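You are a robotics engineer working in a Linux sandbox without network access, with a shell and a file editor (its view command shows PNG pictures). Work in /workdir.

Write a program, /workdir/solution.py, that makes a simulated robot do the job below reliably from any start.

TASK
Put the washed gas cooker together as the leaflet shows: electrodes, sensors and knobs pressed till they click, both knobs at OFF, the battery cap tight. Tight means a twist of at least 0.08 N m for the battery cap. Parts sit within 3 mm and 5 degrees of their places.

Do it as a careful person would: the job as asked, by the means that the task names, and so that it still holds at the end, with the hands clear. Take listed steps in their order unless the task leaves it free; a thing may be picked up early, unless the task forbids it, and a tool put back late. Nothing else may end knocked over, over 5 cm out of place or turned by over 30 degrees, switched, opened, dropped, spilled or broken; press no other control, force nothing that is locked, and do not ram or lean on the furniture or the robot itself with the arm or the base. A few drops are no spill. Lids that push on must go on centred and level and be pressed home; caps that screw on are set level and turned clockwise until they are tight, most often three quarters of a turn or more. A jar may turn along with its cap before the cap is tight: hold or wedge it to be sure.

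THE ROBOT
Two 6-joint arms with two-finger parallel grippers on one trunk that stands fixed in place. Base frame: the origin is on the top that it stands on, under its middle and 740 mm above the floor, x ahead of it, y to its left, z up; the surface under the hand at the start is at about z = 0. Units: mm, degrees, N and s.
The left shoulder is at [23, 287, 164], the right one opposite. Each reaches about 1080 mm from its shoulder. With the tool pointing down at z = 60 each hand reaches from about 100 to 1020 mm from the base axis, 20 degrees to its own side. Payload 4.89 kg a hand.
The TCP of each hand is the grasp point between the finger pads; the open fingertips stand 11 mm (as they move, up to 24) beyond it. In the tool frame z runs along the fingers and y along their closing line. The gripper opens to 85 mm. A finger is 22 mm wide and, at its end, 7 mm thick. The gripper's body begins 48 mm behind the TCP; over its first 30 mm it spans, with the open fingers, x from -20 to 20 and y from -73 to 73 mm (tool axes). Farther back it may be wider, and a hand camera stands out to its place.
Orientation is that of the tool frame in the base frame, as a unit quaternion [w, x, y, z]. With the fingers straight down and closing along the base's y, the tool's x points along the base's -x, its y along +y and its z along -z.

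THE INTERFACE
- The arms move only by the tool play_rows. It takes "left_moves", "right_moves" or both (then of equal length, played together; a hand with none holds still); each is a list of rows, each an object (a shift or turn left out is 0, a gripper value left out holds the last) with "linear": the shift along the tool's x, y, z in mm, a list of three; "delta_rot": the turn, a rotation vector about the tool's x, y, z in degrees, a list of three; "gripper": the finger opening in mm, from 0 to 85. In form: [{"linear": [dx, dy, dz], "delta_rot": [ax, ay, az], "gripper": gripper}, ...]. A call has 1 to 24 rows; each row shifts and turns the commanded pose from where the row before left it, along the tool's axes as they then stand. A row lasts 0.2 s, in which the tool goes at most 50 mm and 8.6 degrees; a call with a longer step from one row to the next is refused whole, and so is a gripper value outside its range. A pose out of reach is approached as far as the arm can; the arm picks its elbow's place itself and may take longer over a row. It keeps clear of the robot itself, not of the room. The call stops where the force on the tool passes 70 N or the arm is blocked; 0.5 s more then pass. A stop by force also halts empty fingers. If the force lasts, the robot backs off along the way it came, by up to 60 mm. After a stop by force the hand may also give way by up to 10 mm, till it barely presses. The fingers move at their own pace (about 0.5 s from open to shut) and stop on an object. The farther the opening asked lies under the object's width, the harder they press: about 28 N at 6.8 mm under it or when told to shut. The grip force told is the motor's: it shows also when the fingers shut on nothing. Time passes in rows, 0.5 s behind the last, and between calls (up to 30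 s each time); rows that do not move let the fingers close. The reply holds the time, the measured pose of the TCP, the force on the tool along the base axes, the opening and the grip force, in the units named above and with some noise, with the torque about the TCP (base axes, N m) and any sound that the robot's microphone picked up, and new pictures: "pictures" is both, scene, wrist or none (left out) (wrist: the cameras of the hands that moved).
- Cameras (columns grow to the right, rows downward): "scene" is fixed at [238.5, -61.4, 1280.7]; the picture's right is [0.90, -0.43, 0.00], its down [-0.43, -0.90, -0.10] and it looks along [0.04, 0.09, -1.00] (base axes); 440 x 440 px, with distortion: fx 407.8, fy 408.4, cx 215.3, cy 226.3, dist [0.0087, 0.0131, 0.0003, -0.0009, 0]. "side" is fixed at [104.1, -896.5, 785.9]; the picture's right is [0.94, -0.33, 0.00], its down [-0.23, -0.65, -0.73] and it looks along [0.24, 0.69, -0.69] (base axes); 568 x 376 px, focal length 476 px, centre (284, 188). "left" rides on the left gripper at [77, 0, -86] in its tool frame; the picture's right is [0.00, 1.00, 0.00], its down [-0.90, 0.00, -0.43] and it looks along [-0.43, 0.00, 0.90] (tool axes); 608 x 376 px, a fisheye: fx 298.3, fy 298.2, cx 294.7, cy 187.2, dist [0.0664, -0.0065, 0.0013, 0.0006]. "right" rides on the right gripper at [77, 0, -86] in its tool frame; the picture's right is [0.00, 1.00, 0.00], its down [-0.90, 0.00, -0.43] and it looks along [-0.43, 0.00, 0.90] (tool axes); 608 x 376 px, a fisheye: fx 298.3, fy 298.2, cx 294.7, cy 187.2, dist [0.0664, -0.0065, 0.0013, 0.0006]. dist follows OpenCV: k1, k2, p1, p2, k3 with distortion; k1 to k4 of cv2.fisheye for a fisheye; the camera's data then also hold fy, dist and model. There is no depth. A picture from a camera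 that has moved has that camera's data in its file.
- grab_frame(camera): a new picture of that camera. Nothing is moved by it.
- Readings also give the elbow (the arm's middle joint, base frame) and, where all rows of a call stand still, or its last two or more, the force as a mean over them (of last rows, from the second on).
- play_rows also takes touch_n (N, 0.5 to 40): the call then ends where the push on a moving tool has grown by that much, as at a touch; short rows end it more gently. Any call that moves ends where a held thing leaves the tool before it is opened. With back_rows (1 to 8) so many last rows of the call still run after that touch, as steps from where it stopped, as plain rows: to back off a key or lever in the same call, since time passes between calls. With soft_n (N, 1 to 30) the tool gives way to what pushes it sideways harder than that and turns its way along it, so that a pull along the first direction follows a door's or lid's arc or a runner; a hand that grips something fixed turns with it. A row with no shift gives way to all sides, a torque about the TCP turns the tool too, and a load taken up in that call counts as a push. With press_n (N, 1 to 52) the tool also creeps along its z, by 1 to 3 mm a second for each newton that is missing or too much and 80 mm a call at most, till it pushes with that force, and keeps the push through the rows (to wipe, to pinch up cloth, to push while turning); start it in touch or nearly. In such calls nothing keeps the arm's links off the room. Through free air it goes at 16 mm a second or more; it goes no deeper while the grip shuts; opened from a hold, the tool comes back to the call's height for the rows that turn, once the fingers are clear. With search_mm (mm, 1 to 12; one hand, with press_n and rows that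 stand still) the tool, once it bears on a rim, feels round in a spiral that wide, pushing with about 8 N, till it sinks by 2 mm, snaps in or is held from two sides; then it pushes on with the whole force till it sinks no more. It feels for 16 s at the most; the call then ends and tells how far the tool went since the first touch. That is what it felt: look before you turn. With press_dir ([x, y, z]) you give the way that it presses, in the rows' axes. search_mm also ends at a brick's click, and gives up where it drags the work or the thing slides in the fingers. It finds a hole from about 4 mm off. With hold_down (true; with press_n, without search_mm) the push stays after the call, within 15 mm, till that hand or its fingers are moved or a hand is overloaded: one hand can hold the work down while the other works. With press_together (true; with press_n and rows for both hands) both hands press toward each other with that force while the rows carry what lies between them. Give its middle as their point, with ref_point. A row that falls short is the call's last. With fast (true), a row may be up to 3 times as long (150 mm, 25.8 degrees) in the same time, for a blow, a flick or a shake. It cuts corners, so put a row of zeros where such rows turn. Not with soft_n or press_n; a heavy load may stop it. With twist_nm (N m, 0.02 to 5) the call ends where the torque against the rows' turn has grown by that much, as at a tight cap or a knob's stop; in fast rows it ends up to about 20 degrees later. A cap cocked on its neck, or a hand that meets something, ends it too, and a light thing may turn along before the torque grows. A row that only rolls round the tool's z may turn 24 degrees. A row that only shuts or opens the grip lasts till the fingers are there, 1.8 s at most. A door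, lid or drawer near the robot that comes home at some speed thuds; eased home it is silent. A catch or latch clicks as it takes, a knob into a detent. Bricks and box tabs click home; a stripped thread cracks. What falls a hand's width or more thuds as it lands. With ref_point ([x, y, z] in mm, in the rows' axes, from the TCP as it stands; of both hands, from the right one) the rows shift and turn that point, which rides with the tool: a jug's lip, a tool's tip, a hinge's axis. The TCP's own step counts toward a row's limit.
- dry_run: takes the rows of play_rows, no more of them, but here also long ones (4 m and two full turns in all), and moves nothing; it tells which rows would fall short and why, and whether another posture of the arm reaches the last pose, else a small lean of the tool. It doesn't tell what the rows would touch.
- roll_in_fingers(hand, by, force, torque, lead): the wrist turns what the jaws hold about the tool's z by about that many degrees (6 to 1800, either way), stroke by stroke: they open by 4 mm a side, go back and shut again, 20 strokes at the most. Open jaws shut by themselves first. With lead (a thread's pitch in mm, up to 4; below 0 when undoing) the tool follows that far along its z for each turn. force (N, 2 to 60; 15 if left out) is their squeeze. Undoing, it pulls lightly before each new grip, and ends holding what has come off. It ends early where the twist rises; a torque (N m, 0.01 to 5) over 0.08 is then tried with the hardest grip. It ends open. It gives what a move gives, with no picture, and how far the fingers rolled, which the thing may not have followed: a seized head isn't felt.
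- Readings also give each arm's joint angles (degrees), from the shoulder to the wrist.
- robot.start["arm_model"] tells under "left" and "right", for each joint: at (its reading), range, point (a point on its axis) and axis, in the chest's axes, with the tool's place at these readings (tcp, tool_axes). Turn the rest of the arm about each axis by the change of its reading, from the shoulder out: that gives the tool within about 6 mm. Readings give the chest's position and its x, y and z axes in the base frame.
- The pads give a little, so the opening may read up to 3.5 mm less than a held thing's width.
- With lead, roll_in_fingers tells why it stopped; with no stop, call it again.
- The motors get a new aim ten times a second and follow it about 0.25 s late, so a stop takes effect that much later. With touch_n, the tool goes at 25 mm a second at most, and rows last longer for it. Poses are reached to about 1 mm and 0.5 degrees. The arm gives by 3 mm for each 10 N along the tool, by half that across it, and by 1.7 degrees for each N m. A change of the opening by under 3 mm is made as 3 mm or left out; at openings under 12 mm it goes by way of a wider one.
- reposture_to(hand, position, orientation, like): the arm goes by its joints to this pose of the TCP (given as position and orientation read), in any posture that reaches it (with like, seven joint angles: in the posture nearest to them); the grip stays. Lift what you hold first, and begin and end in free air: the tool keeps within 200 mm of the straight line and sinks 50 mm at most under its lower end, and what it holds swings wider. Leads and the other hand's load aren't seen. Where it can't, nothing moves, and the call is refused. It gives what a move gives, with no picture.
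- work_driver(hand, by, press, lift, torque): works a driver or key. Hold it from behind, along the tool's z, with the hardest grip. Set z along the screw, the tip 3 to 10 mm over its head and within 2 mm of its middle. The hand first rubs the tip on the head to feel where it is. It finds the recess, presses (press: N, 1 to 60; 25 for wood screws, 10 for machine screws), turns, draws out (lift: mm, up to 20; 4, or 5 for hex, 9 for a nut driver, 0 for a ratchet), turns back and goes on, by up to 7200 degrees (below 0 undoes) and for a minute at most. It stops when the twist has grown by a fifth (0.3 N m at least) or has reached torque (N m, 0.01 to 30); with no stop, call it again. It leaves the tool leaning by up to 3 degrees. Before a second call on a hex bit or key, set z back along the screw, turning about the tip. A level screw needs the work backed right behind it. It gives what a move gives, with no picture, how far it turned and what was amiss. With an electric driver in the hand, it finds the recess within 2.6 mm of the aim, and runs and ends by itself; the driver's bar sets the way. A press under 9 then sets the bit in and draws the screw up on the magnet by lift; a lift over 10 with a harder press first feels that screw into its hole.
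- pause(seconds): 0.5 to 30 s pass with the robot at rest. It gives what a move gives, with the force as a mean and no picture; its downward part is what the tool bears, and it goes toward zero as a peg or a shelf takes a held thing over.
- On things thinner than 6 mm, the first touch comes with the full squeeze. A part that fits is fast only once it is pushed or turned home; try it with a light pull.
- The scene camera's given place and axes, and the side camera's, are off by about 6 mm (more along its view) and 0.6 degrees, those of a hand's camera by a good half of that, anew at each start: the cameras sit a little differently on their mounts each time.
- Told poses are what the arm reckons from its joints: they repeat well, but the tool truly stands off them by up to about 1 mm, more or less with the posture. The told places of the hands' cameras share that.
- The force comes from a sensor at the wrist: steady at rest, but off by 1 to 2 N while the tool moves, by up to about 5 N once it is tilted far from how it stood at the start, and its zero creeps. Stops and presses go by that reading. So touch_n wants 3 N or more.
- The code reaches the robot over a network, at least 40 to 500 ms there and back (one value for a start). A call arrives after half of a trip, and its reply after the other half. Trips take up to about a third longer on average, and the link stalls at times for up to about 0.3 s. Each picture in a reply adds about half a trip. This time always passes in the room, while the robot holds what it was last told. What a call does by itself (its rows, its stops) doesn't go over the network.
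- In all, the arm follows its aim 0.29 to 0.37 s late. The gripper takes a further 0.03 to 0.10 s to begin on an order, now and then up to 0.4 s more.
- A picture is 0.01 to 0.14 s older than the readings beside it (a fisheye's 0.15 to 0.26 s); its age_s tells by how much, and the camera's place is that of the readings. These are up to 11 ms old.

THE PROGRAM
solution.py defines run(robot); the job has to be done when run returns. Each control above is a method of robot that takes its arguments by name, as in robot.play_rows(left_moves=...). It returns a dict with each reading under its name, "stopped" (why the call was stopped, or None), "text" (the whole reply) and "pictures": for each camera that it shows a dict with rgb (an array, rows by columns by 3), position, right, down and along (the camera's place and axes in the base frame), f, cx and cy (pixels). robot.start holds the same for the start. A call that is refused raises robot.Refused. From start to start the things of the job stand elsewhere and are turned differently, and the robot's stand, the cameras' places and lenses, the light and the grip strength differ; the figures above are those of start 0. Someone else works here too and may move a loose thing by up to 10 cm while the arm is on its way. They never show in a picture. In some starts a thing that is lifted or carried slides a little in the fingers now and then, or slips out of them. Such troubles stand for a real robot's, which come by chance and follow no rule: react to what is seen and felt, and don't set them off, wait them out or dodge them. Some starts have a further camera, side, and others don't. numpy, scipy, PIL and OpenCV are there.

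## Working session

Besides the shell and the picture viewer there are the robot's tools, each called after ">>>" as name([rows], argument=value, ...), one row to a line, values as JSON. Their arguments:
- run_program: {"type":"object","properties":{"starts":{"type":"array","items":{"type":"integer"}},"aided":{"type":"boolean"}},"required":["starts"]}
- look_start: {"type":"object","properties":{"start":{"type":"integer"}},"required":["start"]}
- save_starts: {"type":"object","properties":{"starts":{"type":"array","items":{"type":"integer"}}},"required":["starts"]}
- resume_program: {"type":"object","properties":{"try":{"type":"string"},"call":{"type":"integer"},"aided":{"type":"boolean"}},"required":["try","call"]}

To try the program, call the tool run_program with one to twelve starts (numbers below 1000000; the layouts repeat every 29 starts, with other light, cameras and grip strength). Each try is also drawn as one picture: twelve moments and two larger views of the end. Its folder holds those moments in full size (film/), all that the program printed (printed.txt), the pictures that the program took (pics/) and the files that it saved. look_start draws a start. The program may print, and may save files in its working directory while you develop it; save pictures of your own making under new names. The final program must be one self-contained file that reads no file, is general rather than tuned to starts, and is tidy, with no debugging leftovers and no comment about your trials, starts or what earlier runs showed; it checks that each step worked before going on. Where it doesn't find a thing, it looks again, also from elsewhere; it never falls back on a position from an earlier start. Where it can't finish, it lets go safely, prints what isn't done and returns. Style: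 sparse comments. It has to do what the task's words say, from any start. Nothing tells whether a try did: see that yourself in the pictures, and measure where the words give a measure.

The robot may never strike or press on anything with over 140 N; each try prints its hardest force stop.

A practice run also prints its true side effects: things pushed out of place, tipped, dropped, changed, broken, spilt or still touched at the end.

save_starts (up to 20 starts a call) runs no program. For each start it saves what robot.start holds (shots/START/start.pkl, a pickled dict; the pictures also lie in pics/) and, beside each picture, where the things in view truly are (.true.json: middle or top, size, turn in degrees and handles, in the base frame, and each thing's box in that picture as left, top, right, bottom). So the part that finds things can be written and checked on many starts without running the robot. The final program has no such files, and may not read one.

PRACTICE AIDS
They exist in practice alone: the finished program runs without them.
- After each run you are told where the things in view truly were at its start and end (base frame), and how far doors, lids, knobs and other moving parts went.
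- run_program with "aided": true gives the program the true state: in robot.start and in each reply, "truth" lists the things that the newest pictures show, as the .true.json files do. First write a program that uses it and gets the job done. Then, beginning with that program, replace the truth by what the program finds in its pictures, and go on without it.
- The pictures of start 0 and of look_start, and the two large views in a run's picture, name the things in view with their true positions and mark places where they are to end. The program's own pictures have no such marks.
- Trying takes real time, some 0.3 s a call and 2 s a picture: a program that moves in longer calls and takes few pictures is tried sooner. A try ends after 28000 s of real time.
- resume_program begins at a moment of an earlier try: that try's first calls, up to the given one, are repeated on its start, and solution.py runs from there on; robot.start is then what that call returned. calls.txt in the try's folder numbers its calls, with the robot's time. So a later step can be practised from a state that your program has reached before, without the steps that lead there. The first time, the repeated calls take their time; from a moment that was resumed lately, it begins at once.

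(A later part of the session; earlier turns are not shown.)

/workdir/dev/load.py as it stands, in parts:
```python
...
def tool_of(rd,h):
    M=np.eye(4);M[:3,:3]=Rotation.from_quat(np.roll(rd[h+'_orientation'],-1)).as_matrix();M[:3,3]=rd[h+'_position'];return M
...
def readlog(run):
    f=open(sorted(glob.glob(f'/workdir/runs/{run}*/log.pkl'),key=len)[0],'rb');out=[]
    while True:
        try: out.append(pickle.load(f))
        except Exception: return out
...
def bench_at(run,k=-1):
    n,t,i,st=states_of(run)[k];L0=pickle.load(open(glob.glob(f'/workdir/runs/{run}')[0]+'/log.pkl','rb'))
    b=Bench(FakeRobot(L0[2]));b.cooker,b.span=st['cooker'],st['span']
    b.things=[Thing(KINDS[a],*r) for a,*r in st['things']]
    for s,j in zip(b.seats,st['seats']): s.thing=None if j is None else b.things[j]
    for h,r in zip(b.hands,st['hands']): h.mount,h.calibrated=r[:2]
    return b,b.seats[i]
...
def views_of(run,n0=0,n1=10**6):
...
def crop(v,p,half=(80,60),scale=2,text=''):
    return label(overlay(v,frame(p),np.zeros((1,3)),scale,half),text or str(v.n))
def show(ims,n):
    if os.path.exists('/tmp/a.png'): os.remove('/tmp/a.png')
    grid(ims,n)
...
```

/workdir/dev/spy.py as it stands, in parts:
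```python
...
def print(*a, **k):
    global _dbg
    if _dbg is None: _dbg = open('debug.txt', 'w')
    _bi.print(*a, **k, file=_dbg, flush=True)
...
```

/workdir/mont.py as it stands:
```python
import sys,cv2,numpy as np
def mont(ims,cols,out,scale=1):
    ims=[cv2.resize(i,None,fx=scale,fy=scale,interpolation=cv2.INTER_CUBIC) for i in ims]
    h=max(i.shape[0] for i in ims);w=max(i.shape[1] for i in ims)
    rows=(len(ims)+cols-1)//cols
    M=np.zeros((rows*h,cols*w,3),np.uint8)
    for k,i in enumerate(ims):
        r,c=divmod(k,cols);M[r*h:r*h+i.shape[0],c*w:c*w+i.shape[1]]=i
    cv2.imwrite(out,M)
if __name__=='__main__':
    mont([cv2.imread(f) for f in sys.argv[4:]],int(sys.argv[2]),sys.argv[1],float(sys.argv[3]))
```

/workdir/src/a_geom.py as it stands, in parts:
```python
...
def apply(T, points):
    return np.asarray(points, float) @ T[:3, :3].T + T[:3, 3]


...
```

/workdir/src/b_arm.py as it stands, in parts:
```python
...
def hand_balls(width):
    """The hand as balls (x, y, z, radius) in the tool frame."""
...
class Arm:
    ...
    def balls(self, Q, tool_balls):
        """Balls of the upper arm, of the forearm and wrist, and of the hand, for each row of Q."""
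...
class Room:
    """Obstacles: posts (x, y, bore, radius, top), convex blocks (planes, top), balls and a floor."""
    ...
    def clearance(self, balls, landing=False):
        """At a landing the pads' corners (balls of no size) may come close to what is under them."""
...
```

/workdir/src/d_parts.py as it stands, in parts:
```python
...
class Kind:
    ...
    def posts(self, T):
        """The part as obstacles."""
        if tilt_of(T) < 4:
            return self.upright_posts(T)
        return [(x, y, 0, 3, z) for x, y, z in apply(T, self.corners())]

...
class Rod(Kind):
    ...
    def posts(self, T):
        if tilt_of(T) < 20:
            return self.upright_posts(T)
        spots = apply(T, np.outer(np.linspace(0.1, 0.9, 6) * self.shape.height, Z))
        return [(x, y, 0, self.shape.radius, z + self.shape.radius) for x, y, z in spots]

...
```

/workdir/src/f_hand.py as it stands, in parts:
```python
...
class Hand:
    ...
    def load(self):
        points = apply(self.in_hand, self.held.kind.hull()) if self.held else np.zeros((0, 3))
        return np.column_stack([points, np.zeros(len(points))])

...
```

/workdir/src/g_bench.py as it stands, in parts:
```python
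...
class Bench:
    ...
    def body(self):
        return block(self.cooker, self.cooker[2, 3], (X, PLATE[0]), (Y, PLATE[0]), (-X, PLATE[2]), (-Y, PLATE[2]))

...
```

```bash
cd /workdir && for r in runs/021_start*; do echo -n "$r "; awk '/^== 1[78] /{f=1} /^== 19/{f=0} f' $r/debug.txt | grep -E "seated" | sed 's/  */ /g' | tr '\n' '|'; echo; done; cat runs/021_start25/printed.txt | head -20;  awk '/^== 16 /{f=1} f' runs/021_start25/debug.txt | cut -c1-190 | head -120
```

```text
runs/021_start17  seated [1.4 0.2 1.3] [0. 0. 0.1] 0.67 0.69| seated [-0.4 -0.6 0.3] [-0. 0. 0.5] 0.57 0.79|
runs/021_start18  seated [0.9 0.6 1.3] [ 0. -0. 0.2] 0.68 0.76| seated [-0.2 0.3 2.7] [ 0. -0. -0.7] 0.98 0.97|
runs/021_start19 
runs/021_start20  seated [ 1.6 -0.1 1.4] [ 0. -0. 1.4] 0.66 0.78| seated [0. 0.2 0.7] [-0. 0. 0.] 0.95 0.95|
runs/021_start21  seated [ 1.5 -0.4 1.7] [ 0. 0. -0.9] 0.69 0.8| seated [0.8 0.5 2.5] [ 0. -0. -0.5] 0.91 0.89|
runs/021_start22  seated [0.7 0.3 0.5] [-0. 0. 1.] 0.64 0.83| seated [ 0.2 -0.4 2.6] [-0. -0. -2.6] 0.84 0.86|
runs/021_start23  seated [-0.6 0.9 0.6] [-0. -0. 0.4] 0.55 0.68| seated [-0. -1.3 0.5] [ 0. -0. -3.7] 0.72 0.81|
runs/021_start24  seated [ 1.2 -0.5 0.7] [0. 0. 0.2] 0.71 0.75| seated [1. 0.9 0. ] [ 0. -0. -0.6] 0.83 0.81|
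runs/021_start25  seated [ 1.1 -0.5 0.9] [0. 0. 5.7] 0.76 0.84| seated [-0.4 0.3 1.9] [0. 0. 0.3] 0.73 0.78|
runs/021_start26  seated [0.9 0.3 0.8] [ 0. -0. -0.8] 0.65 0.7| seated [-0.5 -0.7 2. ] [-0. 0. 0.9] 0.7 0.77|
runs/021_start27  seated [1.2 0.4 1.5] [ 0. -0. 1.8] 0.67 0.81| seated [1.3 0.4 1.3] [-0. -0. 1.3] 0.72 0.86|
runs/021_start28  seated [1. 0.6 1. ] [-0. 0. 0.3] 0.55 0.7| seated [ 0.2 -0. 2. ] [-0. -0. -0.4] 0.85 0.89|
seated 20 retries 8 drops 2 0 skipped []
== 16 battery 0 # 275 889.0
  plan direct left [286. -24.  25.] tilt 0 0.0 14 55 [ -0. 180.   0.] 8.7 [357. -46.  32.] 0
   #276 play_rows {'pictures': 'wrist'} None {'hardest press of base, trunk or arm so far': '79 N'}
  look [284.3 -23.   -0. ] [1.5 0. ] 0.39  False
   #277 play_rows {'pictures': 'wrist'} None {'hardest press of base, trunk or arm so far': '79 N'}
   #278 play_rows {'pictures': 'wrist'} None {'hardest press of base, trunk or arm so far': '79 N'}
  missing ['battery'] 2
   #279 play_rows {} None {'hardest press of base, trunk or arm so far': '79 N'}
   #280 play_rows {'pictures': 'wrist'} None {'hardest press of base, trunk or arm so far': '79 N'}
   #281 play_rows {'pictures': 'wrist'} None {'hardest press of base, trunk or arm so far': '79 N'}
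   #282 play_rows {'pictures': 'wrist'} None {'hardest press of base, trunk or arm so far': '79 N'}
   #283 play_rows {'pictures': 'wrist'} None {'hardest press of base, trunk or arm so far': '79 N'}
  hunt examine battery [286. -24.  25.] 4 # 283 cpu 105
  fallen? [289. -22.  25.] tilt 0 0.67 [ 0.78  2.26  0.62 -0.71 -5.66  0.    0.  ]
  fallen? [304.  -8.  28.] tilt 90 0.41 [ 0.57  1.68  0.43 -1.47  3.66  0.    0.  ]
  fallen? [303. -24.  31.] tilt 79 0.36 [ 0.49  1.85  0.47 -2.05  4.73  0.    0.  ]
== 16 battery 1 # 283 928.6
  plan direct left [289. -22.  25.] tilt 0 0.0 14 55 [ -3. 180.   0.] 9.7 [357. -46.  32.] 0
   #284 play_rows {'pictures': 'wrist'} None {'hardest press of base, trunk or arm so far': '79 N'}
  look [293.9 -22.1   0. ] [5.3 0. ] 0.62  True
   #285 play_rows {} None {'hardest press of base, trunk or arm so far': '79 N'}
   #286 play_rows {'touch_n': 5} None {'hardest press of base, trunk or arm so far': '79 N'}
  at [-0.  -0.3  0.1] [-0.2 -0.5  0.5]
   #287 play_rows {} None {'hardest press of base, trunk or arm so far': '79 N'}
  shut [-0.  -0.2 -0.3] [ 0.  -0.4  0.9] 13.7
   #288 play_rows {'touch_n': 10} None {'hardest press of base, trunk or arm so far': '79 N'}
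  lifted [-0.4 -0.4 -0.1] 13.7 49
   #289 play_rows {'pictures': 'wrist'} None {'hardest press of base, trunk or arm so far': '79 N'}
  in hand [-0.6 -0.5  0.1] 0.59 slid [-0.1 -0.2 -5.6] 0.82 13.7
  cooker [0.  0.1 0.1] [ 0.02 -0.01 -0.1 ] 0.78 0.17
   #290 play_rows {} None {'hardest press of base, trunk or arm so far': '79 N'}
   #291 play_rows {'touch_n': 4} stopped in row 6 (left hand): the force on the tool changed by as much as was asked; the commanded pose now li {'hardest press of base, trunk or arm so far':
  down [ 0.  -0.1 32. ] [ 0.2 -1.   1.3] 13.7 False
   #292 play_rows {'press_n': 6, 'press_dir': [0.004461252252892359, 0.00033424366363078674, 0.9999899927046818]} None {'hardest press of base, trunk or arm so far': '79 N'}
  pressed [-0.  -0.1 32. ] [-0.6 -0.4  5.7] 13.7 False
   #293 play_rows {'pictures': 'wrist'} None {'hardest press of base, trunk or arm so far': '79 N'}
  in hand [ 0.1 -0.3  0. ] 0.64 slid [-0.1 -0.4 -0.5] 0.62 13.7
   #294 play_rows {'press_n': 9, 'press_dir': [0.002609910454452659, 0.0010927999295484293, 0.999995997069855], 'search_mm': 3} None {'the left tool went since the first touch': [-3.0, -0.4,
  searched [-2.8 -0.4 29. ] [2.7 0.4 9.6] 13.7 False
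   #295 play_rows {} None {'hardest press of base, trunk or arm so far': '79 N'}
   #296 play_rows {'pictures': 'wrist'} None {'hardest press of base, trunk or arm so far': '79 N'}
  in hand [-1.8 -1.2  0.7] 0.81 slid [-0.1 -0.1 -2.6] 0.58 13.7
  cooker [-0.1 -0.  -0. ] [ 0.02  0.   -0.06] 0.74 0.17
   #297 play_rows {} None {'hardest press of base, trunk or arm so far': '79 N'}
   #298 play_rows {'touch_n': 4} stopped in row 7 (left hand): the force on the tool changed by as much as was asked; the commanded pose now li {'hardest press of base, trunk or arm so far':
  down [ 0.8 -0.3 29.7] [ 0.2 -0.7  0.8] 13.7 False
   #299 play_rows {'press_n': 6, 'press_dir': [0.005553950592231467, -0.002267163416699238, 0.9999820066395502]} None {'hardest press of base, trunk or arm so far': '79 N'}
  pressed [ 0.7 -0.2 29.7] [-0.6  0.   5.1] 13.7 False
   #300 play_rows {'pictures': 'wrist'} None {'hardest press of base, trunk or arm so far': '79 N'}
  in hand [-0.3 -0.1  0.2] 0.65 slid [-0.3 -0.1  0. ] 0.64 13.7
   #301 play_rows {'press_n': 9, 'press_dir': [0.0037026522345866104, -0.0015114498322610567, 0.9999920029109403], 'search_mm': 3} None {'the left tool went since the first touch': [2.9, -1.
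  searched [ 3.  -1.5 27.6] [0.  1.8 7.9] 13.7 False
   #302 play_rows {} None {'hardest press of base, trunk or arm so far': '79 N'}
   #303 play_rows {'pictures': 'wrist'} None {'hardest press of base, trunk or arm so far': '79 N'}
  in hand [-1.6 -0.4  0.6] 0.61 slid [ 0.1 -0.2 -4.8] 0.54 13.7
  cooker [-0.  -0.2 -0. ] [ 0.02 -0.01 -0.09] 0.77 0.17
   #304 play_rows {} None {'hardest press of base, trunk or arm so far': '79 N'}
   #305 play_rows {} None {'hardest press of base, trunk or arm so far': '79 N'}
   #306 play_rows {'touch_n': 4} stopped in row 7 (left hand): the force on the tool changed by as much as was asked; the commanded pose now li {'hardest press of base, trunk or arm so far':
  down [ 0.7 -0.7 28.7] [ 0.  -1.3  1.5] 13.7 False
   #307 play_rows {'press_n': 6, 'press_dir': [0.006309779157729481, -0.00042998495052673177, 0.9999800006999758]} None {'hardest press of base, trunk or arm so far': '79 N'}
  pressed [ 0.8 -0.9 28.6] [-0.6 -0.6  5.5] 13.7 False
   #308 play_rows {'pictures': 'wrist'} None {'hardest press of base, trunk or arm so far': '79 N'}
  in hand [ 0.  -0.3  0.1] 0.81 slid [-0.2 -0.3 -0.2] 0.78 13.7
   #309 play_rows {'press_n': 9, 'press_dir': [0.006309779157729481, -0.00042998495052673177, 0.9999800006999758], 'search_mm': 3} None {'the left tool went since the first touch': [2.3, -0.
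  searched [ 2.8 -1.3 26.9] [0.4 1.5 8.1] 13.7 False
   #310 play_rows {} None {'hardest press of base, trunk or arm so far': '79 N'}
battery: it does not go home
== 16 battery 2 # 310 1043.8
   #311 play_rows {} None {'hardest press of base, trunk or arm so far': '79 N'}
   #312 play_rows {} None {'hardest press of base, trunk or arm so far': '79 N'}
   #313 play_rows {'touch_n': 3} None {'hardest press of base, trunk or arm so far': '79 N'}
  set down [ 0.1 -0.8 -3.1] [ 0.  -0.6  0.3] 13.7
   #314 play_rows {} None {'hardest press of base, trunk or arm so far': '79 N'}
   #315 play_rows {} None {'hardest press of base, trunk or arm so far': '79 N'}
  plan direct left [170.  35.  25.] tilt 0 0.0 14 55 [ 90. 156.  -0.] 7.5 [357. -46.  32.] 0
   #316 play_rows {'pictures': 'wrist'} None {'hardest press of base, trunk or arm so far': '79 N'}
  look [169.5  34.1   0. ] [0.8 0. ] 0.3  False
   #317 play_rows {'pictures': 'wrist'} None {'hardest press of base, trunk or arm so far': '79 N'}
   #318 play_rows {'pictures': 'wrist'} None {'hardest press of base, trunk or arm so far': '79 N'}
  found battery [165.  42.  25.] 0 0.6
  missing [] 2
== 16 battery 3 # 318 1061.6
  plan direct left [165.  42.  25.] tilt 0 0.0 14 55 [ 90. 156.  -0.] 7.4 [357. -46.  32.] 0
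   #319 play_rows {'pictures': 'wrist'} None {'hardest press of base, trunk or arm so far': '79 N'}
  look [165.6  41.8  -0. ] [0.4 0. ] 0.81  False
   #320 play_rows {} None {'hardest press of base, trunk or arm so far': '79 N'}
   #321 play_rows {'touch_n': 5} None {'hardest press of base, trunk or arm so far': '79 N'}
  at [-0.4 -0.   0. ] [-0.7 -0.5  0.6]
   #322 play_rows {} None {'hardest press of base, trunk or arm so far': '79 N'}
  shut [-0.4 -0.   0. ] [-0.6 -0.6  1.1] 13.7
   #323 play_rows {'touch_n': 10} None {'hardest press of base, trunk or arm so far': '79 N'}
  lifted [-0.2 -0.6  0.1] 13.7 50
   #324 play_rows {'pictures': 'wrist'} None {'hardest press of base, trunk or arm so far': '79 N'}
  in hand [-0.2 -0.2 -0.1] 0.66 slid [ 0.1 -0.5 -0.7] 0.69 13.7
  cooker [ 0.  -0.   0.4] [ 0.02 -0.01 -0.08] 0.71 0.17
   #325 play_rows {} None {'hardest press of base, trunk or arm so far': '79 N'}
   #326 play_rows {'touch_n': 4} stopped in row 13 (left hand): the force on the tool changed by as much as was asked; the commanded pose now l {'hardest press of base, trunk or arm so far':
  down [ 0.3 -0.1 -0.3] [-0.4 -0.3  1.1] 13.7 False
   #327 play_rows {'press_n': 6, 'press_dir': [-0.0, -0.0, 0.9999999999999997]} None {'hardest press of base, trunk or arm so far': '79 N'}
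  pressed [ 0.5 -0.2 -0.3] [-1.   0.   5.3] 13.7 False
   #328 play_rows {} None {'hardest press of base, trunk or arm so far': '79 N'}
   #329 play_rows {'pictures': 'wrist'} None {'hardest press of base, trunk or arm so far': '79 N'}
  cooker [-0.  -0.1  0.2] [ 0.02  0.01 -0.07] 0.7 0.16
  seated [ 0.4  0.1 -0.1] [-0.  0.  0.] 0.55 0.54
== 17 gas knob 0 # 329 1087.9
  plan direct left [210. 126.  12.] tilt 0 0.0 38 55 [-180.    0.    0.] 8.6 [356.  57.  71.] 0
   #330 play_rows {'pictures': 'wrist'} None {'hardest press of base, trunk or arm so far': '79 N'}
  line 0.99
  look [211.5 125.5   0. ] [  1.5 126.9] 0.59  False
== 17 gas knob 1 # 330 1093.8
  plan direct left [211. 125.  12.] tilt 0 0.0 38 55 [-119. -135.    0.] 6.7 [356.  57.  71.] 0
   #331 play_rows {'pictures': 'wrist'} None {'hardest press of base, trunk or arm so far': '79 N'}
  line 0.99
  look [210.9 126.3   0. ] [1.1 0.2] 0.62  False
   #332 play_rows {} None {'hardest press of base, trunk or arm so far': '79 N'}
   #333 play_rows {'touch_n': 5} None {'hardest press of base, trunk or arm so far': '79 N'}
  at [-0.8  0.2  0.7] [-0.6 -1.2  0.6]
   #334 play_rows {} None {'hardest press of base, trunk or arm so far': '79 N'}
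  shut [-0.9  0.2  0.3] [-0.5 -0.8  0.4] 39.6
```

```bash
cd /workdir && grep -l "hardest press" runs/0{1[5-9],2}*/debug.txt; for f in $(grep -l "hardest press" runs/0{1[5-9],2}*/debug.txt); do echo $f; grep -m1 -B5 -A4 "hardest press" $f | cut -c1-260; done 2>&1 | tail -70; cat > /tmp/t.py <<'E'
import sys; sys.path.insert(0,'/workdir/dev')
from load import *
run='021_start25';ims=[]
V={v.n:v for v in views_of(run,276,331)}
for n,p in((276,(288,-22,30)),(284,(288,-22,30)),(316,(165,42,30)),(319,(165,42,30))):
    ims+=[crop(V[n],np.array(p,float),(70,55),2,f'{n}')]
for n in (289,296,303,324):
    ims+=[crop(V[n],apply(V[n].tool,Z*30),(70,55),2,f'{n}')]
show(ims,4)
E
python3 /tmp/t.py
```

```text
runs/021_start25/debug.txt
runs/021_start25/debug.txt
  lifted [-1.2  2.4 -0.3] 8.9 50
  in hand [-0.6  0.3  0. ] 0.48 slid [-0.1  0.5 -2.8] 0.59 8.9
  cooker [ 0.4  0.5 -0.3] [ 0.05 -0.01  0.05] 0.7 0.39
   #83 play_rows {'touch_n': 4} stopped in row 5 (right hand): the force on the tool changed by as much as was asked; the commanded pose now l 
  down [ 0.5 -0.1  8.7] [-0.5  2.6 -1.4] 8.9 False
   #84 play_rows {'press_n': 24, 'press_dir': [-0.9065230422517171, 0.001433041821404149, 0.42215390588958174], 'search_mm': 4} stopped in row 8 (right hand): the arm was blocked (forearm on something outside); the commanded pose is now t {'the right tool went
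  pressed [ 0.8 -1.   0.7] [1.7 2.8 3.7] 8.9 True
   #85 play_rows {} None {'the right forearm leant on something, up to 50 N': '', 'hardest press of base, trunk or arm so far': '79 N'}
   #86 play_rows {'pictures': 'wrist'} None {'hardest press of base, trunk or arm so far': '79 N'}
  cooker [ 0.5  0.1 -0.4] [ 0.09 -0.02  0.15] 0.66 0.57
```

View /tmp/a.png

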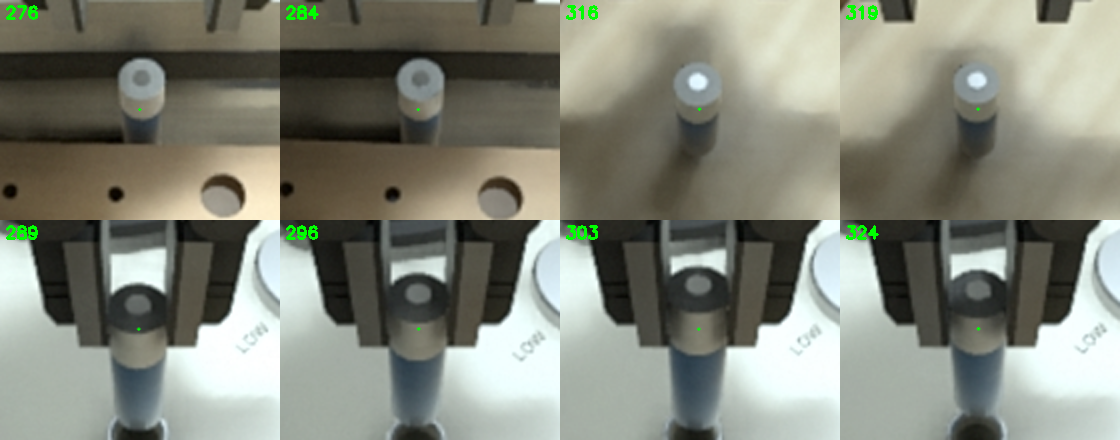

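```bash
cd /workdir && sed -n '/^== 2 spark electrode 0/,/^== 3/p' runs/021_start25/debug.txt | cut -c1-400 | head -24; cat src/b_arm.py; cat > /tmp/t.py <<'E'
import sys; sys.path.insert(0,'/workdir/dev')
from load import *
np.set_printoptions(suppress=True,precision=1,linewidth=200)
L=readlog('021_start25')
for n in (81,82,83,84,85):
    r=L[n][2];print(n,r['right_position'],r['right_joint angles'],r['right_elbow'],np.round(tool_of(r,'right')[:3,2],2))
print(L[84][2]['text'][:700])
b,_=bench_at('021_start25',2);print(b.cooker[:3,3],b.span)
for t in b.things: print(t.kind.name,t.middle)
h=b.hands[1];q=np.delete(L[84][2]['right_joint angles'],2)
near,far,hb=h.arm.balls(q,hand_balls(9));print(near[0]);print(far[0])
E
python3 /tmp/t.py
```

```text
== 2 spark electrode 0 # 74 281.2
  plan direct right [174. -27.   4.] tilt 90 1.7 9 55 [-130.   98.   29.] 13.2 [506.  85.  68.] 0
  look [169.1 -11.3   4.4] [0.5 0.5] 0.61 [0.93 0.46] False
   #78 play_rows {'touch_n': 3} stopped in row 14 (right hand): the force on the tool changed by as much as was asked; the commanded pose now  
  at [ 0.4 -0.1  0.4] [-1.7  2.1  0.6]
  shut [ 0.4 -0.1  0.4] [-1.6  2.   0.3] 8.9
  lifted [-1.2  2.4 -0.3] 8.9 50
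  in hand [-0.6  0.3  0. ] 0.48 slid [-0.1  0.5 -2.8] 0.59 8.9
  cooker [ 0.4  0.5 -0.3] [ 0.05 -0.01  0.05] 0.7 0.39
   #83 play_rows {'touch_n': 4} stopped in row 5 (right hand): the force on the tool changed by as much as was asked; the commanded pose now l 
  down [ 0.5 -0.1  8.7] [-0.5  2.6 -1.4] 8.9 False
   #84 play_rows {'press_n': 24, 'press_dir': [-0.9065230422517171, 0.001433041821404149, 0.42215390588958174], 'search_mm': 4} stopped in row 8 (right hand): the arm was blocked (forearm on something outside); the commanded pose is now t {'the right tool went since the first touch': [-0.5, -0.4, -3.4], 'the right forearm leant on something, up to 92 N': '', 'heard': 'snap', 'hardest press of base
  pressed [ 0.8 -1.   0.7] [1.7 2.8 3.7] 8.9 True
   #85 play_rows {} None {'the right forearm leant on something, up to 50 N': '', 'hardest press of base, trunk or arm so far': '79 N'}
   #86 play_rows {'pictures': 'wrist'} None {'hardest press of base, trunk or arm so far': '79 N'}
  cooker [ 0.5  0.1 -0.4] [ 0.09 -0.02  0.15] 0.66 0.57
  seated [-0.4  0.1  0.1] [-0.  0.  0.] 0.52 0.56
== 3 spark electrode 0 # 86 321.1


# ---------------------------------------------------------------- the arms and the room round them

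MAST = np.array([[0, 0, 15, 57], [35, 0, 65, 42], [-45, 0, 65, 55], [0, 0, 65, 50]]
                + [[-10, 0, z, 34] for z in range(110, 800, 35)], float)


def fingertip(width):
    """How far the fingertips stand beyond the TCP."""
    return np.sqrt(57.15 ** 2 - (width / 2 - 5) ** 2) - 32.9


def hand_balls(width):
    """The hand as balls (x, y, z, radius) in the tool frame."""
    tip, half = fingertip(width), width / 2
    balls = [(0, 0, -108, 44), (82, 0, -98, 24), (55, 0, -116, 16), (-44, 0, -100, 26)]
    for s in (-1, 1):
        balls += [(0, s * 22, -70, 26), (0, s * 50, -62, 24), (0, s * (half / 2 + 30), tip / 2 - 52, 22),
                  (0, s * (half + 15), tip - 48, 20), (0, s * (half + 8), tip - 27, 9),
                  (0, s * (half + 8), tip - 13, 6)]
        balls += [(x, s * (half + y), tip - z, 0) for x in (-11, -5.5, 0, 5.5, 11)
                  for y, z in ((0, 0), (7, 0), (0, 11), (7, 11), (3.5, 24))]
    return np.array(balls, float)


class Arm:
    """Kinematics of one arm, elbow up. The left arm is the mirror image of the right one."""
    SHOULDER, UPPER, FORE, SIDE, WRIST, TOOL = 138, 425, 392.2, 134, 100, 242

    def __init__(self, model, chest):
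        self.base = np.array(model['point'][0]) + chest
        self.mirror = np.array([1, np.sign(model['axis'][0][2]), 1])
        self.low, self.high = np.delete(np.array(model['range']), 2, 0).T + [[4], [-4]]
        self.low[[2, 4]], self.high[[2, 4]] = (12, 22), (156, 158)
        self.column = np.array([[*self.base[:2], z, r] for z, r in ((10, 77), (60, 66), (115, 63), (175, 63))])

    def _links(self, Q):
        a = np.radians(np.atleast_2d(Q)).T[:, :, None]
        zero = 0 * a[0]
        ahead = np.hstack([np.cos(a[0]), np.sin(a[0]), zero])
        side = np.hstack([-np.sin(a[0]), np.cos(a[0]), zero])
        upper, fore, wrist, under = (np.sin(t) * ahead + np.cos(t) * Z for t in (
            a[1], a[1] + a[2], a[1] + a[2] - a[3] + np.pi / 2, a[1] + a[2] - a[3] + np.pi))
        z = np.sin(a[4]) * under + np.cos(a[4]) * side
        x = -np.cos(a[5]) * wrist + np.sin(a[5]) * np.cross(z, -wrist)
        side, upper, fore, wrist, x, z = (v * self.mirror for v in (side, upper, fore, wrist, x, z))
        T = np.tile(np.eye(4), (len(x), 1, 1))
        T[:, :3, :3] = np.stack([x, np.cross(z, x), z], -1)
        T[:, :3, 3] = (self.base + self.UPPER * upper + self.FORE * fore + self.SIDE * side
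                       + self.WRIST * wrist + self.TOOL * z)
        return T, side, upper, fore, wrist, z

    def tool(self, q):
        return self._links(q)[0][0]

    def joints(self, T):
        """The joint angles for a tool pose, or None."""
        x, z = T[:3, 0] * self.mirror, T[:3, 2] * self.mirror
        v = (T[:3, 3] - self.base) * self.mirror - self.TOOL * z
        reach = np.hypot(v[0], v[1])
        if reach < self.SIDE + 45:
            return None
        q0 = np.arctan2(v[1], v[0]) - np.arcsin(self.SIDE / reach)
        ahead, side = np.array([np.cos(q0), np.sin(q0), 0]), np.array([-np.sin(q0), np.cos(q0), 0])
        pitch = np.arctan2(-z @ ahead, -z[2])
        wrist = np.cos(pitch) * ahead - np.sin(pitch) * Z
        u, w = v @ ahead - self.WRIST * np.cos(pitch), v[2] + self.WRIST * np.sin(pitch)
        cos_elbow = (u * u + w * w - self.UPPER ** 2 - self.FORE ** 2) / (2 * self.UPPER * self.FORE)
        if abs(cos_elbow) >= 1:
            return None
        q2 = np.arccos(cos_elbow)
        q1 = np.arctan2(u, w) - np.arctan2(self.FORE * np.sin(q2), self.UPPER + self.FORE * cos_elbow)
        q = np.degrees([q0, q1, q2, q1 + q2 - pitch, np.arccos(np.clip(z @ side, -1, 1)),
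                        np.arctan2(x @ np.cross(z, -wrist), -x @ wrist)])
        q[0] = wrap(q[0])
        return q if np.all((q > self.low) & (q < self.high)) else None

    def balls(self, Q, tool_balls):
        """Balls of the upper arm, of the forearm and wrist, and of the hand, for each row of Q."""
        T, side, upper, fore, wrist, z = self._links(Q)
        elbow = self.base + self.UPPER * upper
        bend = elbow + self.FORE * fore
        cross = bend + self.SIDE * side + self.WRIST * wrist
        near = [(self.base + 70 * side, 62), (self.base + self.SHOULDER * side, 68)]
        near += [(self.base + self.SHOULDER * side + t * upper, 56) for t in np.arange(60, 400, 60)]
        near += [(elbow + t * side, r) for t, r in ((self.SHOULDER, 68), (70, 62), (7, 64))]
        far = [(elbow + 7 * side + t * fore, 44) for t in np.arange(70, 380, 50)]
        far += [(bend + t * side, 50) for t in (0, 60, self.SIDE)]
        far += [(cross + t * wrist, 46) for t in (-118, -50)] + [(cross + t * z, 46) for t in (-18, 30, 85)]
        groups = [np.stack([np.column_stack([p, np.full(len(p), r)]) for p, r in g], 1) for g in (near, far)]
        hand = np.repeat(tool_balls[None], len(T), 0)
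        hand[..., :3] = np.einsum('nij,kj->nki', T[:, :3, :3], tool_balls[:, :3]) + T[:, None, :3, 3]
        return groups + [hand]


def ball_gap(a, b):
    """Smallest gap between two sets of balls, for each leading index."""
    p, q = a[..., :3], np.swapaxes(b[..., :3], -1, -2)
    squares = (p * p).sum(-1, keepdims=True) + (q * q).sum(-2, keepdims=True) - 2 * p @ q
    return (np.sqrt(np.abs(squares)) - a[..., :, None, 3] - b[..., None, :, 3]).min((-1, -2))


def solid_gap(beside, above):
    return np.hypot(np.maximum(beside, 0), np.maximum(above, 0)) + np.minimum(np.maximum(beside, above), 0)


@dataclass
class Room:
    """Obstacles: posts (x, y, bore, radius, top), convex blocks (planes, top), balls and a floor."""
    posts: np.ndarray
    blocks: list
    balls: np.ndarray
    floor: float

    def clearance(self, balls, landing=False):
        """At a landing the pads' corners (balls of no size) may come close to what is under them."""
        p, r = balls[..., :3], balls[..., 3]
        stretch = np.where(landing & (r == 0), 30, 1)
        d = (p[..., 2] - self.floor) * stretch
        for planes, top in self.blocks:
            d = np.minimum(d, solid_gap((p @ planes[:, :3].T - planes[:, 3]).max(-1), (p[..., 2] - top) * stretch))
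        low, high = (f(p + sign * r[..., None], tuple(range(r.ndim))) for f, sign in ((np.min, -1), (np.max, 1)))
        beside = np.maximum(low[:2] - self.posts[:, :2], self.posts[:, :2] - high[:2]).max(1) - self.posts[:, 3]
        for x, y, bore, radius, top in self.posts[(beside < 40) & (low[2] < self.posts[:, 4] + 30)]:
            near = (p[..., 2] - r < top + 30) & (np.abs(p[..., 1] - y) - r < radius + 40)
            if near.any():
                radial = np.hypot(*(p[near][:, :2] - [x, y]).T)
                radial = np.maximum(radial - radius, (bore or -99) - radial)
                d[near] = np.minimum(d[near], solid_gap(radial, (p[near][:, 2] - top) * stretch[near]))
        large = r.reshape(-1, r.shape[-1])[0] > 0
        others = ball_gap(balls[..., large | (np.arange(len(large)) % 4 == 0), :], self.balls)
        return np.minimum((d - r).min(-1), others - 4)


def block(T, top, *planes):
    """A convex obstacle from its top and planes (normal, point) given in the frame T."""
    normals = [T[:3, :3] @ n / norm(n) for n, _ in planes]
    return np.array([[*n, n @ apply(T, p)] for n, (_, p) in zip(normals, planes)]), top


def arm_clearance(arm, Q, tool_balls, room, landing=False):
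    """How far the arm stays from the room and from itself, for each row of Q."""
    near, far, hand = arm.balls(Q, tool_balls)
    own = np.concatenate([near[:, :8], np.repeat([arm.column - [0, 0, 0, 13]], len(near), 0)], 1)
    links = np.concatenate([near, far], 1)
    links[:, 2:, 3] += 8
    links[:, :4, 2] += 90  # nothing on the table reaches up to a shoulder
    return np.min([room.clearance(links), room.clearance(hand, landing), ball_gap(hand, own) - 22,
                   ball_gap(far[:, 5:], own) - 20, ball_gap(hand[:, 1:4], far[:, :9]) - 12], 0)


def joint_path(stations, step=3.0):
    out = [stations[0]]
    for a, b in zip(stations, stations[1:]):
        n = int(np.ceil(np.abs((b - a) * [1.5, 1.2, 1, 0.7, 0.7, 0.45]).max() / step + 1e-6))
        out += [a + (b - a) * (i + 1) / n for i in range(n)]
    return np.array(out)


def plan_path(arm, start, goal, clearance, rng):
    """Joint-space stations from start to goal that keep clear, or None."""
    ends = clearance(np.array([start, goal]))

    def free(stations, margin):
        Q = joint_path(stations)
        allowed = np.minimum(margin, np.minimum(*(end - 1 + 1.5 * np.abs(Q - q).max(1)
                                                  for end, q in zip(ends, (start, goal)))))
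        return np.all(clearance(Q) >= allowed)

    def lifted(q, height):
        T = arm.tool(q)
        top = arm.joints(shift(z=max(0, height - T[2, 3])) @ T)
        return q if top is None else top

    for margin, height in itertools.product((20, 9), (0, 120, 160, 200, 250, 320, 400)):
        stations = [start, lifted(start, height), lifted(goal, height), goal]
        if free(stations, margin):
            return stations
    trees = [[[start]], [[goal]]]
    for i in range(500):
        mine, other = trees[i % 2], trees[1 - i % 2]
        aim = start + (goal - start) * rng.uniform() + rng.normal(0, [30, 25, 20, 30, 15, 40])
        aim = np.clip(aim, arm.low, arm.high)
        trail = min(mine, key=lambda t: norm(t[-1] - aim))
        aim = trail[-1] + (aim - trail[-1]) * min(1, 35 / norm(aim - trail[-1]))
        if arm.joints(arm.tool(aim)) is None or not free([trail[-1], aim], 10):
            continue
        mine.append(trail + [aim])
        back = min(other, key=lambda t: norm(t[-1] - aim))
        if free([aim, back[-1]], 10):
            stations = (mine[-1] + back[::-1])[::1 - 2 * (i % 2)]
            for k in range(len(stations) - 2, 0, -1):
                if free([stations[k - 1], stations[k + 1]], 10):
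                    del stations[k]
            return stations
    return None
81 [484.7, 90.0, 128.0] [56.6, 40.0, 0.0, 103.4, 177.6, 149.0, -128.8] [205.0, -188.1, 489.9] [ 0.9 -0.2 -0.4]
82 [484.8, 92.4, 111.2] [56.7, 42.2, 0.0, 103.1, 179.9, 149.1, -128.7] [211.0, -178.1, 478.9] [ 0.9 -0.2 -0.4]
83 [484.9, 92.0, 106.4] [56.7, 42.7, 0.0, 103.2, 180.4, 149.1, -128.7] [213.1, -175.2, 476.2] [ 0.9 -0.2 -0.4]
84 [484.1, 91.3, 97.5] [57.0, 45.3, 0.0, 103.0, 186.1, 150.7, -132.3] [219.1, -163.0, 462.9] [ 0.9 -0.2 -0.4]
85 [484.1, 91.2, 97.6] [57.0, 45.2, 0.0, 103.0, 186.1, 150.6, -132.4] [219.1, -163.0, 462.9] [ 0.9 -0.2 -0.4]
time_s: 318.0
left_position: [251.5, 353.5, 644.2]
left_orientation: [0.002, -0.189, 0.982, 0.001]
left_contact_force: [0.3, -0.5, 0.1]
left_mean force: [0.47, -0.62, -0.08]
left_moment: [0.07, 0.07, 0.0]
left_width: 0.0
left_grasp_force: 24.7
left_joint angles: [-22.1, -22.3, 0.0, 55.3, 33.2, 90.1, -0.3]
left_elbow: [-86.8, 353.2, 556.8]
right_position: [484.1, 91.3, 97.5]
right_orientation: [0.071, 0.827, -0.097, 0.549]
right_contact_force: [1.7, 2.8, 3.7]
right_mean force: [-1.1, 2.26, 6.0]
right_moment: [-0.17, -0.29, -0.2]
right_width: 8.9
right_grasp_force: 30.2
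right_joint angles: [57.0, 45.3, 0.0, 103.0, 186.1, 150.7, -132.3]
right_elbow: [219.1, -163.0, 462.9]
right joints allow a t
[439.9 -45.3  61.5] [-565, 628]
rack [258.1 -50.6   9. ]
large spill ring [339.  291.4   7.1]
small spill ring [ 344.4 -371.8    7.1]
large burner head [ 311.3 -527.9   10.2]
small burner head [123.  173.4  10. ]
large flame ring [254.1 439.5   5.8]
small flame ring [ 223.7 -445.6    5.8]
large burner cap [ 415.5 -513.4    7. ]
small burner cap [370.2 431.5   7. ]
pan support [597.6 302.1   3.5]
pan support [ 588.7 -403.1    3.5]
knob bezel [  98.1 -190.1    4. ]
knob bezel [ 64.1 263.    4. ]
gas knob [210.2 126.3  11.8]
gas knob [ 228.8 -291.2   11.8]
battery cap [ 189.9 -138.8   11.9]
battery [285.7 -23.6  25. ]
flame sensor [ 503.1 -170.    84.5]
flame sensor [506.6  31.   84.5]
spark electrode [228.   64.7   4.4]
spark electrode [174.  -26.8   4.4]
[[   1.3 -382.   164.    62. ]
 [ -55.7 -344.9  164.    68. ]
 [ -32.5 -309.2  206.2   56. ]
 [  -9.3 -273.4  248.4   56. ]
 [  13.9 -237.6  290.6   56. ]
 [  37.2 -201.9  332.8   56. ]
 [  60.4 -166.1  375.    56. ]
 [  83.6 -130.3  417.2   56. ]
 [ 108.8  -91.6  462.9   68. ]
 [ 165.8 -128.6  462.9   62. ]
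 [ 218.7 -162.9  462.9   64. ]]
[[ 238.7 -132.1  403.4   44. ]
 [ 253.  -110.1  360.8   44. ]
 [ 267.3  -88.   318.3   44. ]
 [ 281.6  -66.   275.8   44. ]
 [ 295.9  -43.9  233.2   44. ]
 [ 310.2  -21.9  190.7   44. ]
 [ 324.6    0.1  148.1   44. ]
 [ 336.8    6.1  129.3   50. ]
 [ 286.5   38.8  129.3   50. ]
 [ 224.4   79.1  129.3   50. ]
 [ 216.6   67.1  118.2   46. ]
 [ 245.9  112.2  159.9   46. ]
 [ 251.3  149.4  197.5   46. ]
 [ 294.3  138.6  178.9   46. ]
 [ 343.5  126.4  157.7   46. ]]
```

View /workdir/runs/021_start25/film.png

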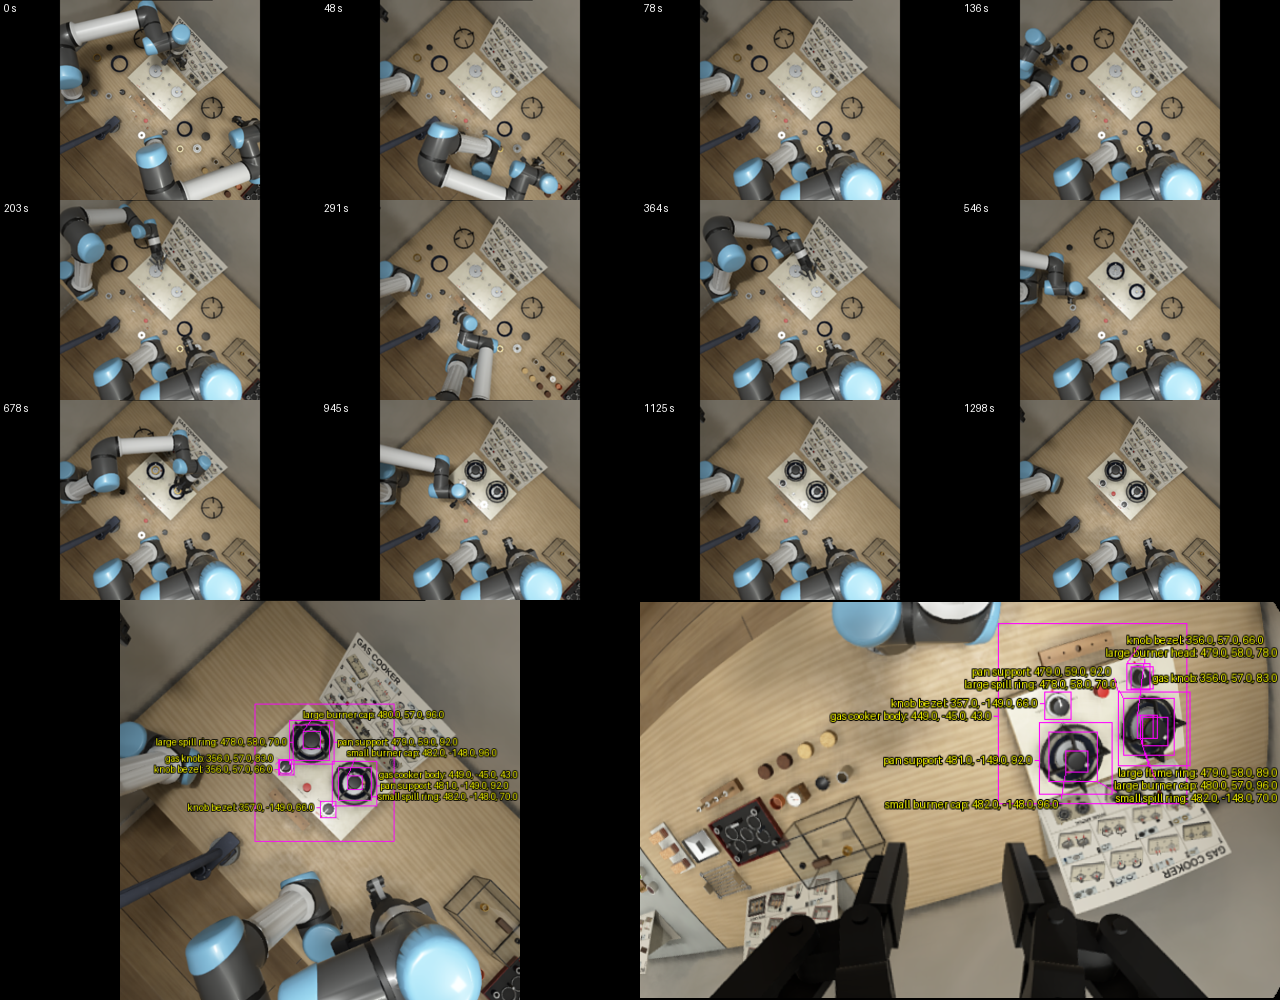

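```bash
cd /workdir && du -sh runs; ls runs | cut -c1-3 | uniq -c | tail -12; cat > dev/t39.py <<'E'
import sys; sys.path.insert(0,'/workdir/dev')
from load import *
np.set_printoptions(suppress=True,precision=0,linewidth=220)
rows=[]
for d in sorted(glob.glob('/workdir/runs/0*_start*')):
    run=os.path.basename(d)
    if int(run[:3])<14 or not os.path.exists(d+'/states.pkl') or not os.path.exists(d+'/log.pkl'): continue
    try: b,_=bench_at(run,0)
    except Exception as e: continue
    b.things=[]
    room=Room(b.posts(),[b.body()],np.array([[0,0,5000,1.]]),0)
    f=open(d+'/log.pkl','rb');n=0
    while True:
        try: e=pickle.load(f)
        except Exception: break
        for h in b.hands:
            if h.side+'_moves' in e[1]:
                q=np.delete(e[2][h.side+'_joint angles'],2)
                near,far,hb=h.arm.balls(q,hand_balls(10))
                B=np.vstack([far[0],hb[0,:4]]);B[:,3]=1e-3
                if B[:,2].min()<190: rows.append((run,n,q,room.clearance(B[:,None]),'leant' in e[2].get('text','')))
        n+=1
pickle.dump(rows,open('/tmp/links.pkl','wb'))
D=np.array([r[3] for r in rows]);print(len(rows))
for i in range(5,19):
    o=np.argsort(D[:,i]);seen=[];out=[]
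    for k in o:
        if rows[k][0] not in seen: seen.append(rows[k][0]);out.append(f'{D[k,i]:.0f}{"*"*rows[k][4]}({rows[k][0][1:3]}/{rows[k][0][9:]}:{rows[k][1]})')
        if len(out)>6: break
    print(i,' '.join(out))
E
time python3 dev/t39.py
```

```text
6.7G	runs
      1 010
      1 011
      1 012
      1 013
      4 014
     12 015
      6 016
      6 017
     12 018
      1 019
      6 020
     12 021
6312
5 129*(21/25:84) 136(17/5:119) 144(21/20:126) 144(20/12:73) 144(21/17:115) 145(21/18:145) 148(21/27:120)
6 87*(21/25:84) 96(21/20:126) 96(21/18:145) 97(17/5:119) 97(21/17:115) 100(21/27:120) 100(20/12:73)
7 68*(21/25:84) 79(21/18:145) 79(21/20:126) 79(17/5:119) 80(20/12:73) 80(21/17:115) 81(21/27:120)
8 69(18/12:201) 70(21/17:115) 70(21/20:127) 72*(21/25:84) 72(21/18:145) 76(21/27:120) 80(17/5:119)
9 68(21/17:115) 69(21/20:127) 69(18/12:200) 69(21/18:145) 72(21/27:44) 105(21/21:51) 108(17/5:119)
10 58(18/12:200) 60(21/17:115) 60(21/20:127) 62(21/18:145) 62(21/27:44) 99(21/21:50) 105(17/5:119)
11 100(18/12:201) 100(21/18:145) 100(21/27:44) 100(21/17:115) 101(21/20:125) 117*(21/25:84) 119(21/21:50)
12 104(21/26:78) 109(21/28:139) 117(21/22:149) 117(17/1:149) 118(17/4:107) 126(20/13:154) 130(18/9:284)
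13 90(21/26:78) 94(21/28:139) 97(17/1:149) 101(21/22:149) 102(17/4:107) 108(20/13:154) 110(18/9:284)
14 74(21/26:78) 77(17/1:149) 78(21/28:139) 83(21/22:149) 84(17/4:107) 85(18/12:375) 86(18/11:345)
15 59(18/11:195) 60(18/16:277) 60(21/26:78) 60(18/8:269) 61(18/12:384) 63(20/12:73) 63(21/28:139)
16 26(21/22:118) 28(17/4:100) 29(18/8:38) 29(18/16:205) 30(21/23:101) 32(17/3:85) 32(18/3:138)
17 50(20/12:73) 51(20/3:142) 52(18/8:268) 53(18/16:290) 53(18/12:316) 53(18/14:319) 53(18/13:228)
18 16(21/26:78) 19(21/28:138) 19(17/1:149) 23(21/22:149) 23(17/4:107) 24(18/9:283) 24(18/8:47)
real	0m9.477s
user	0m7.212s
sys	0m2.214s
```

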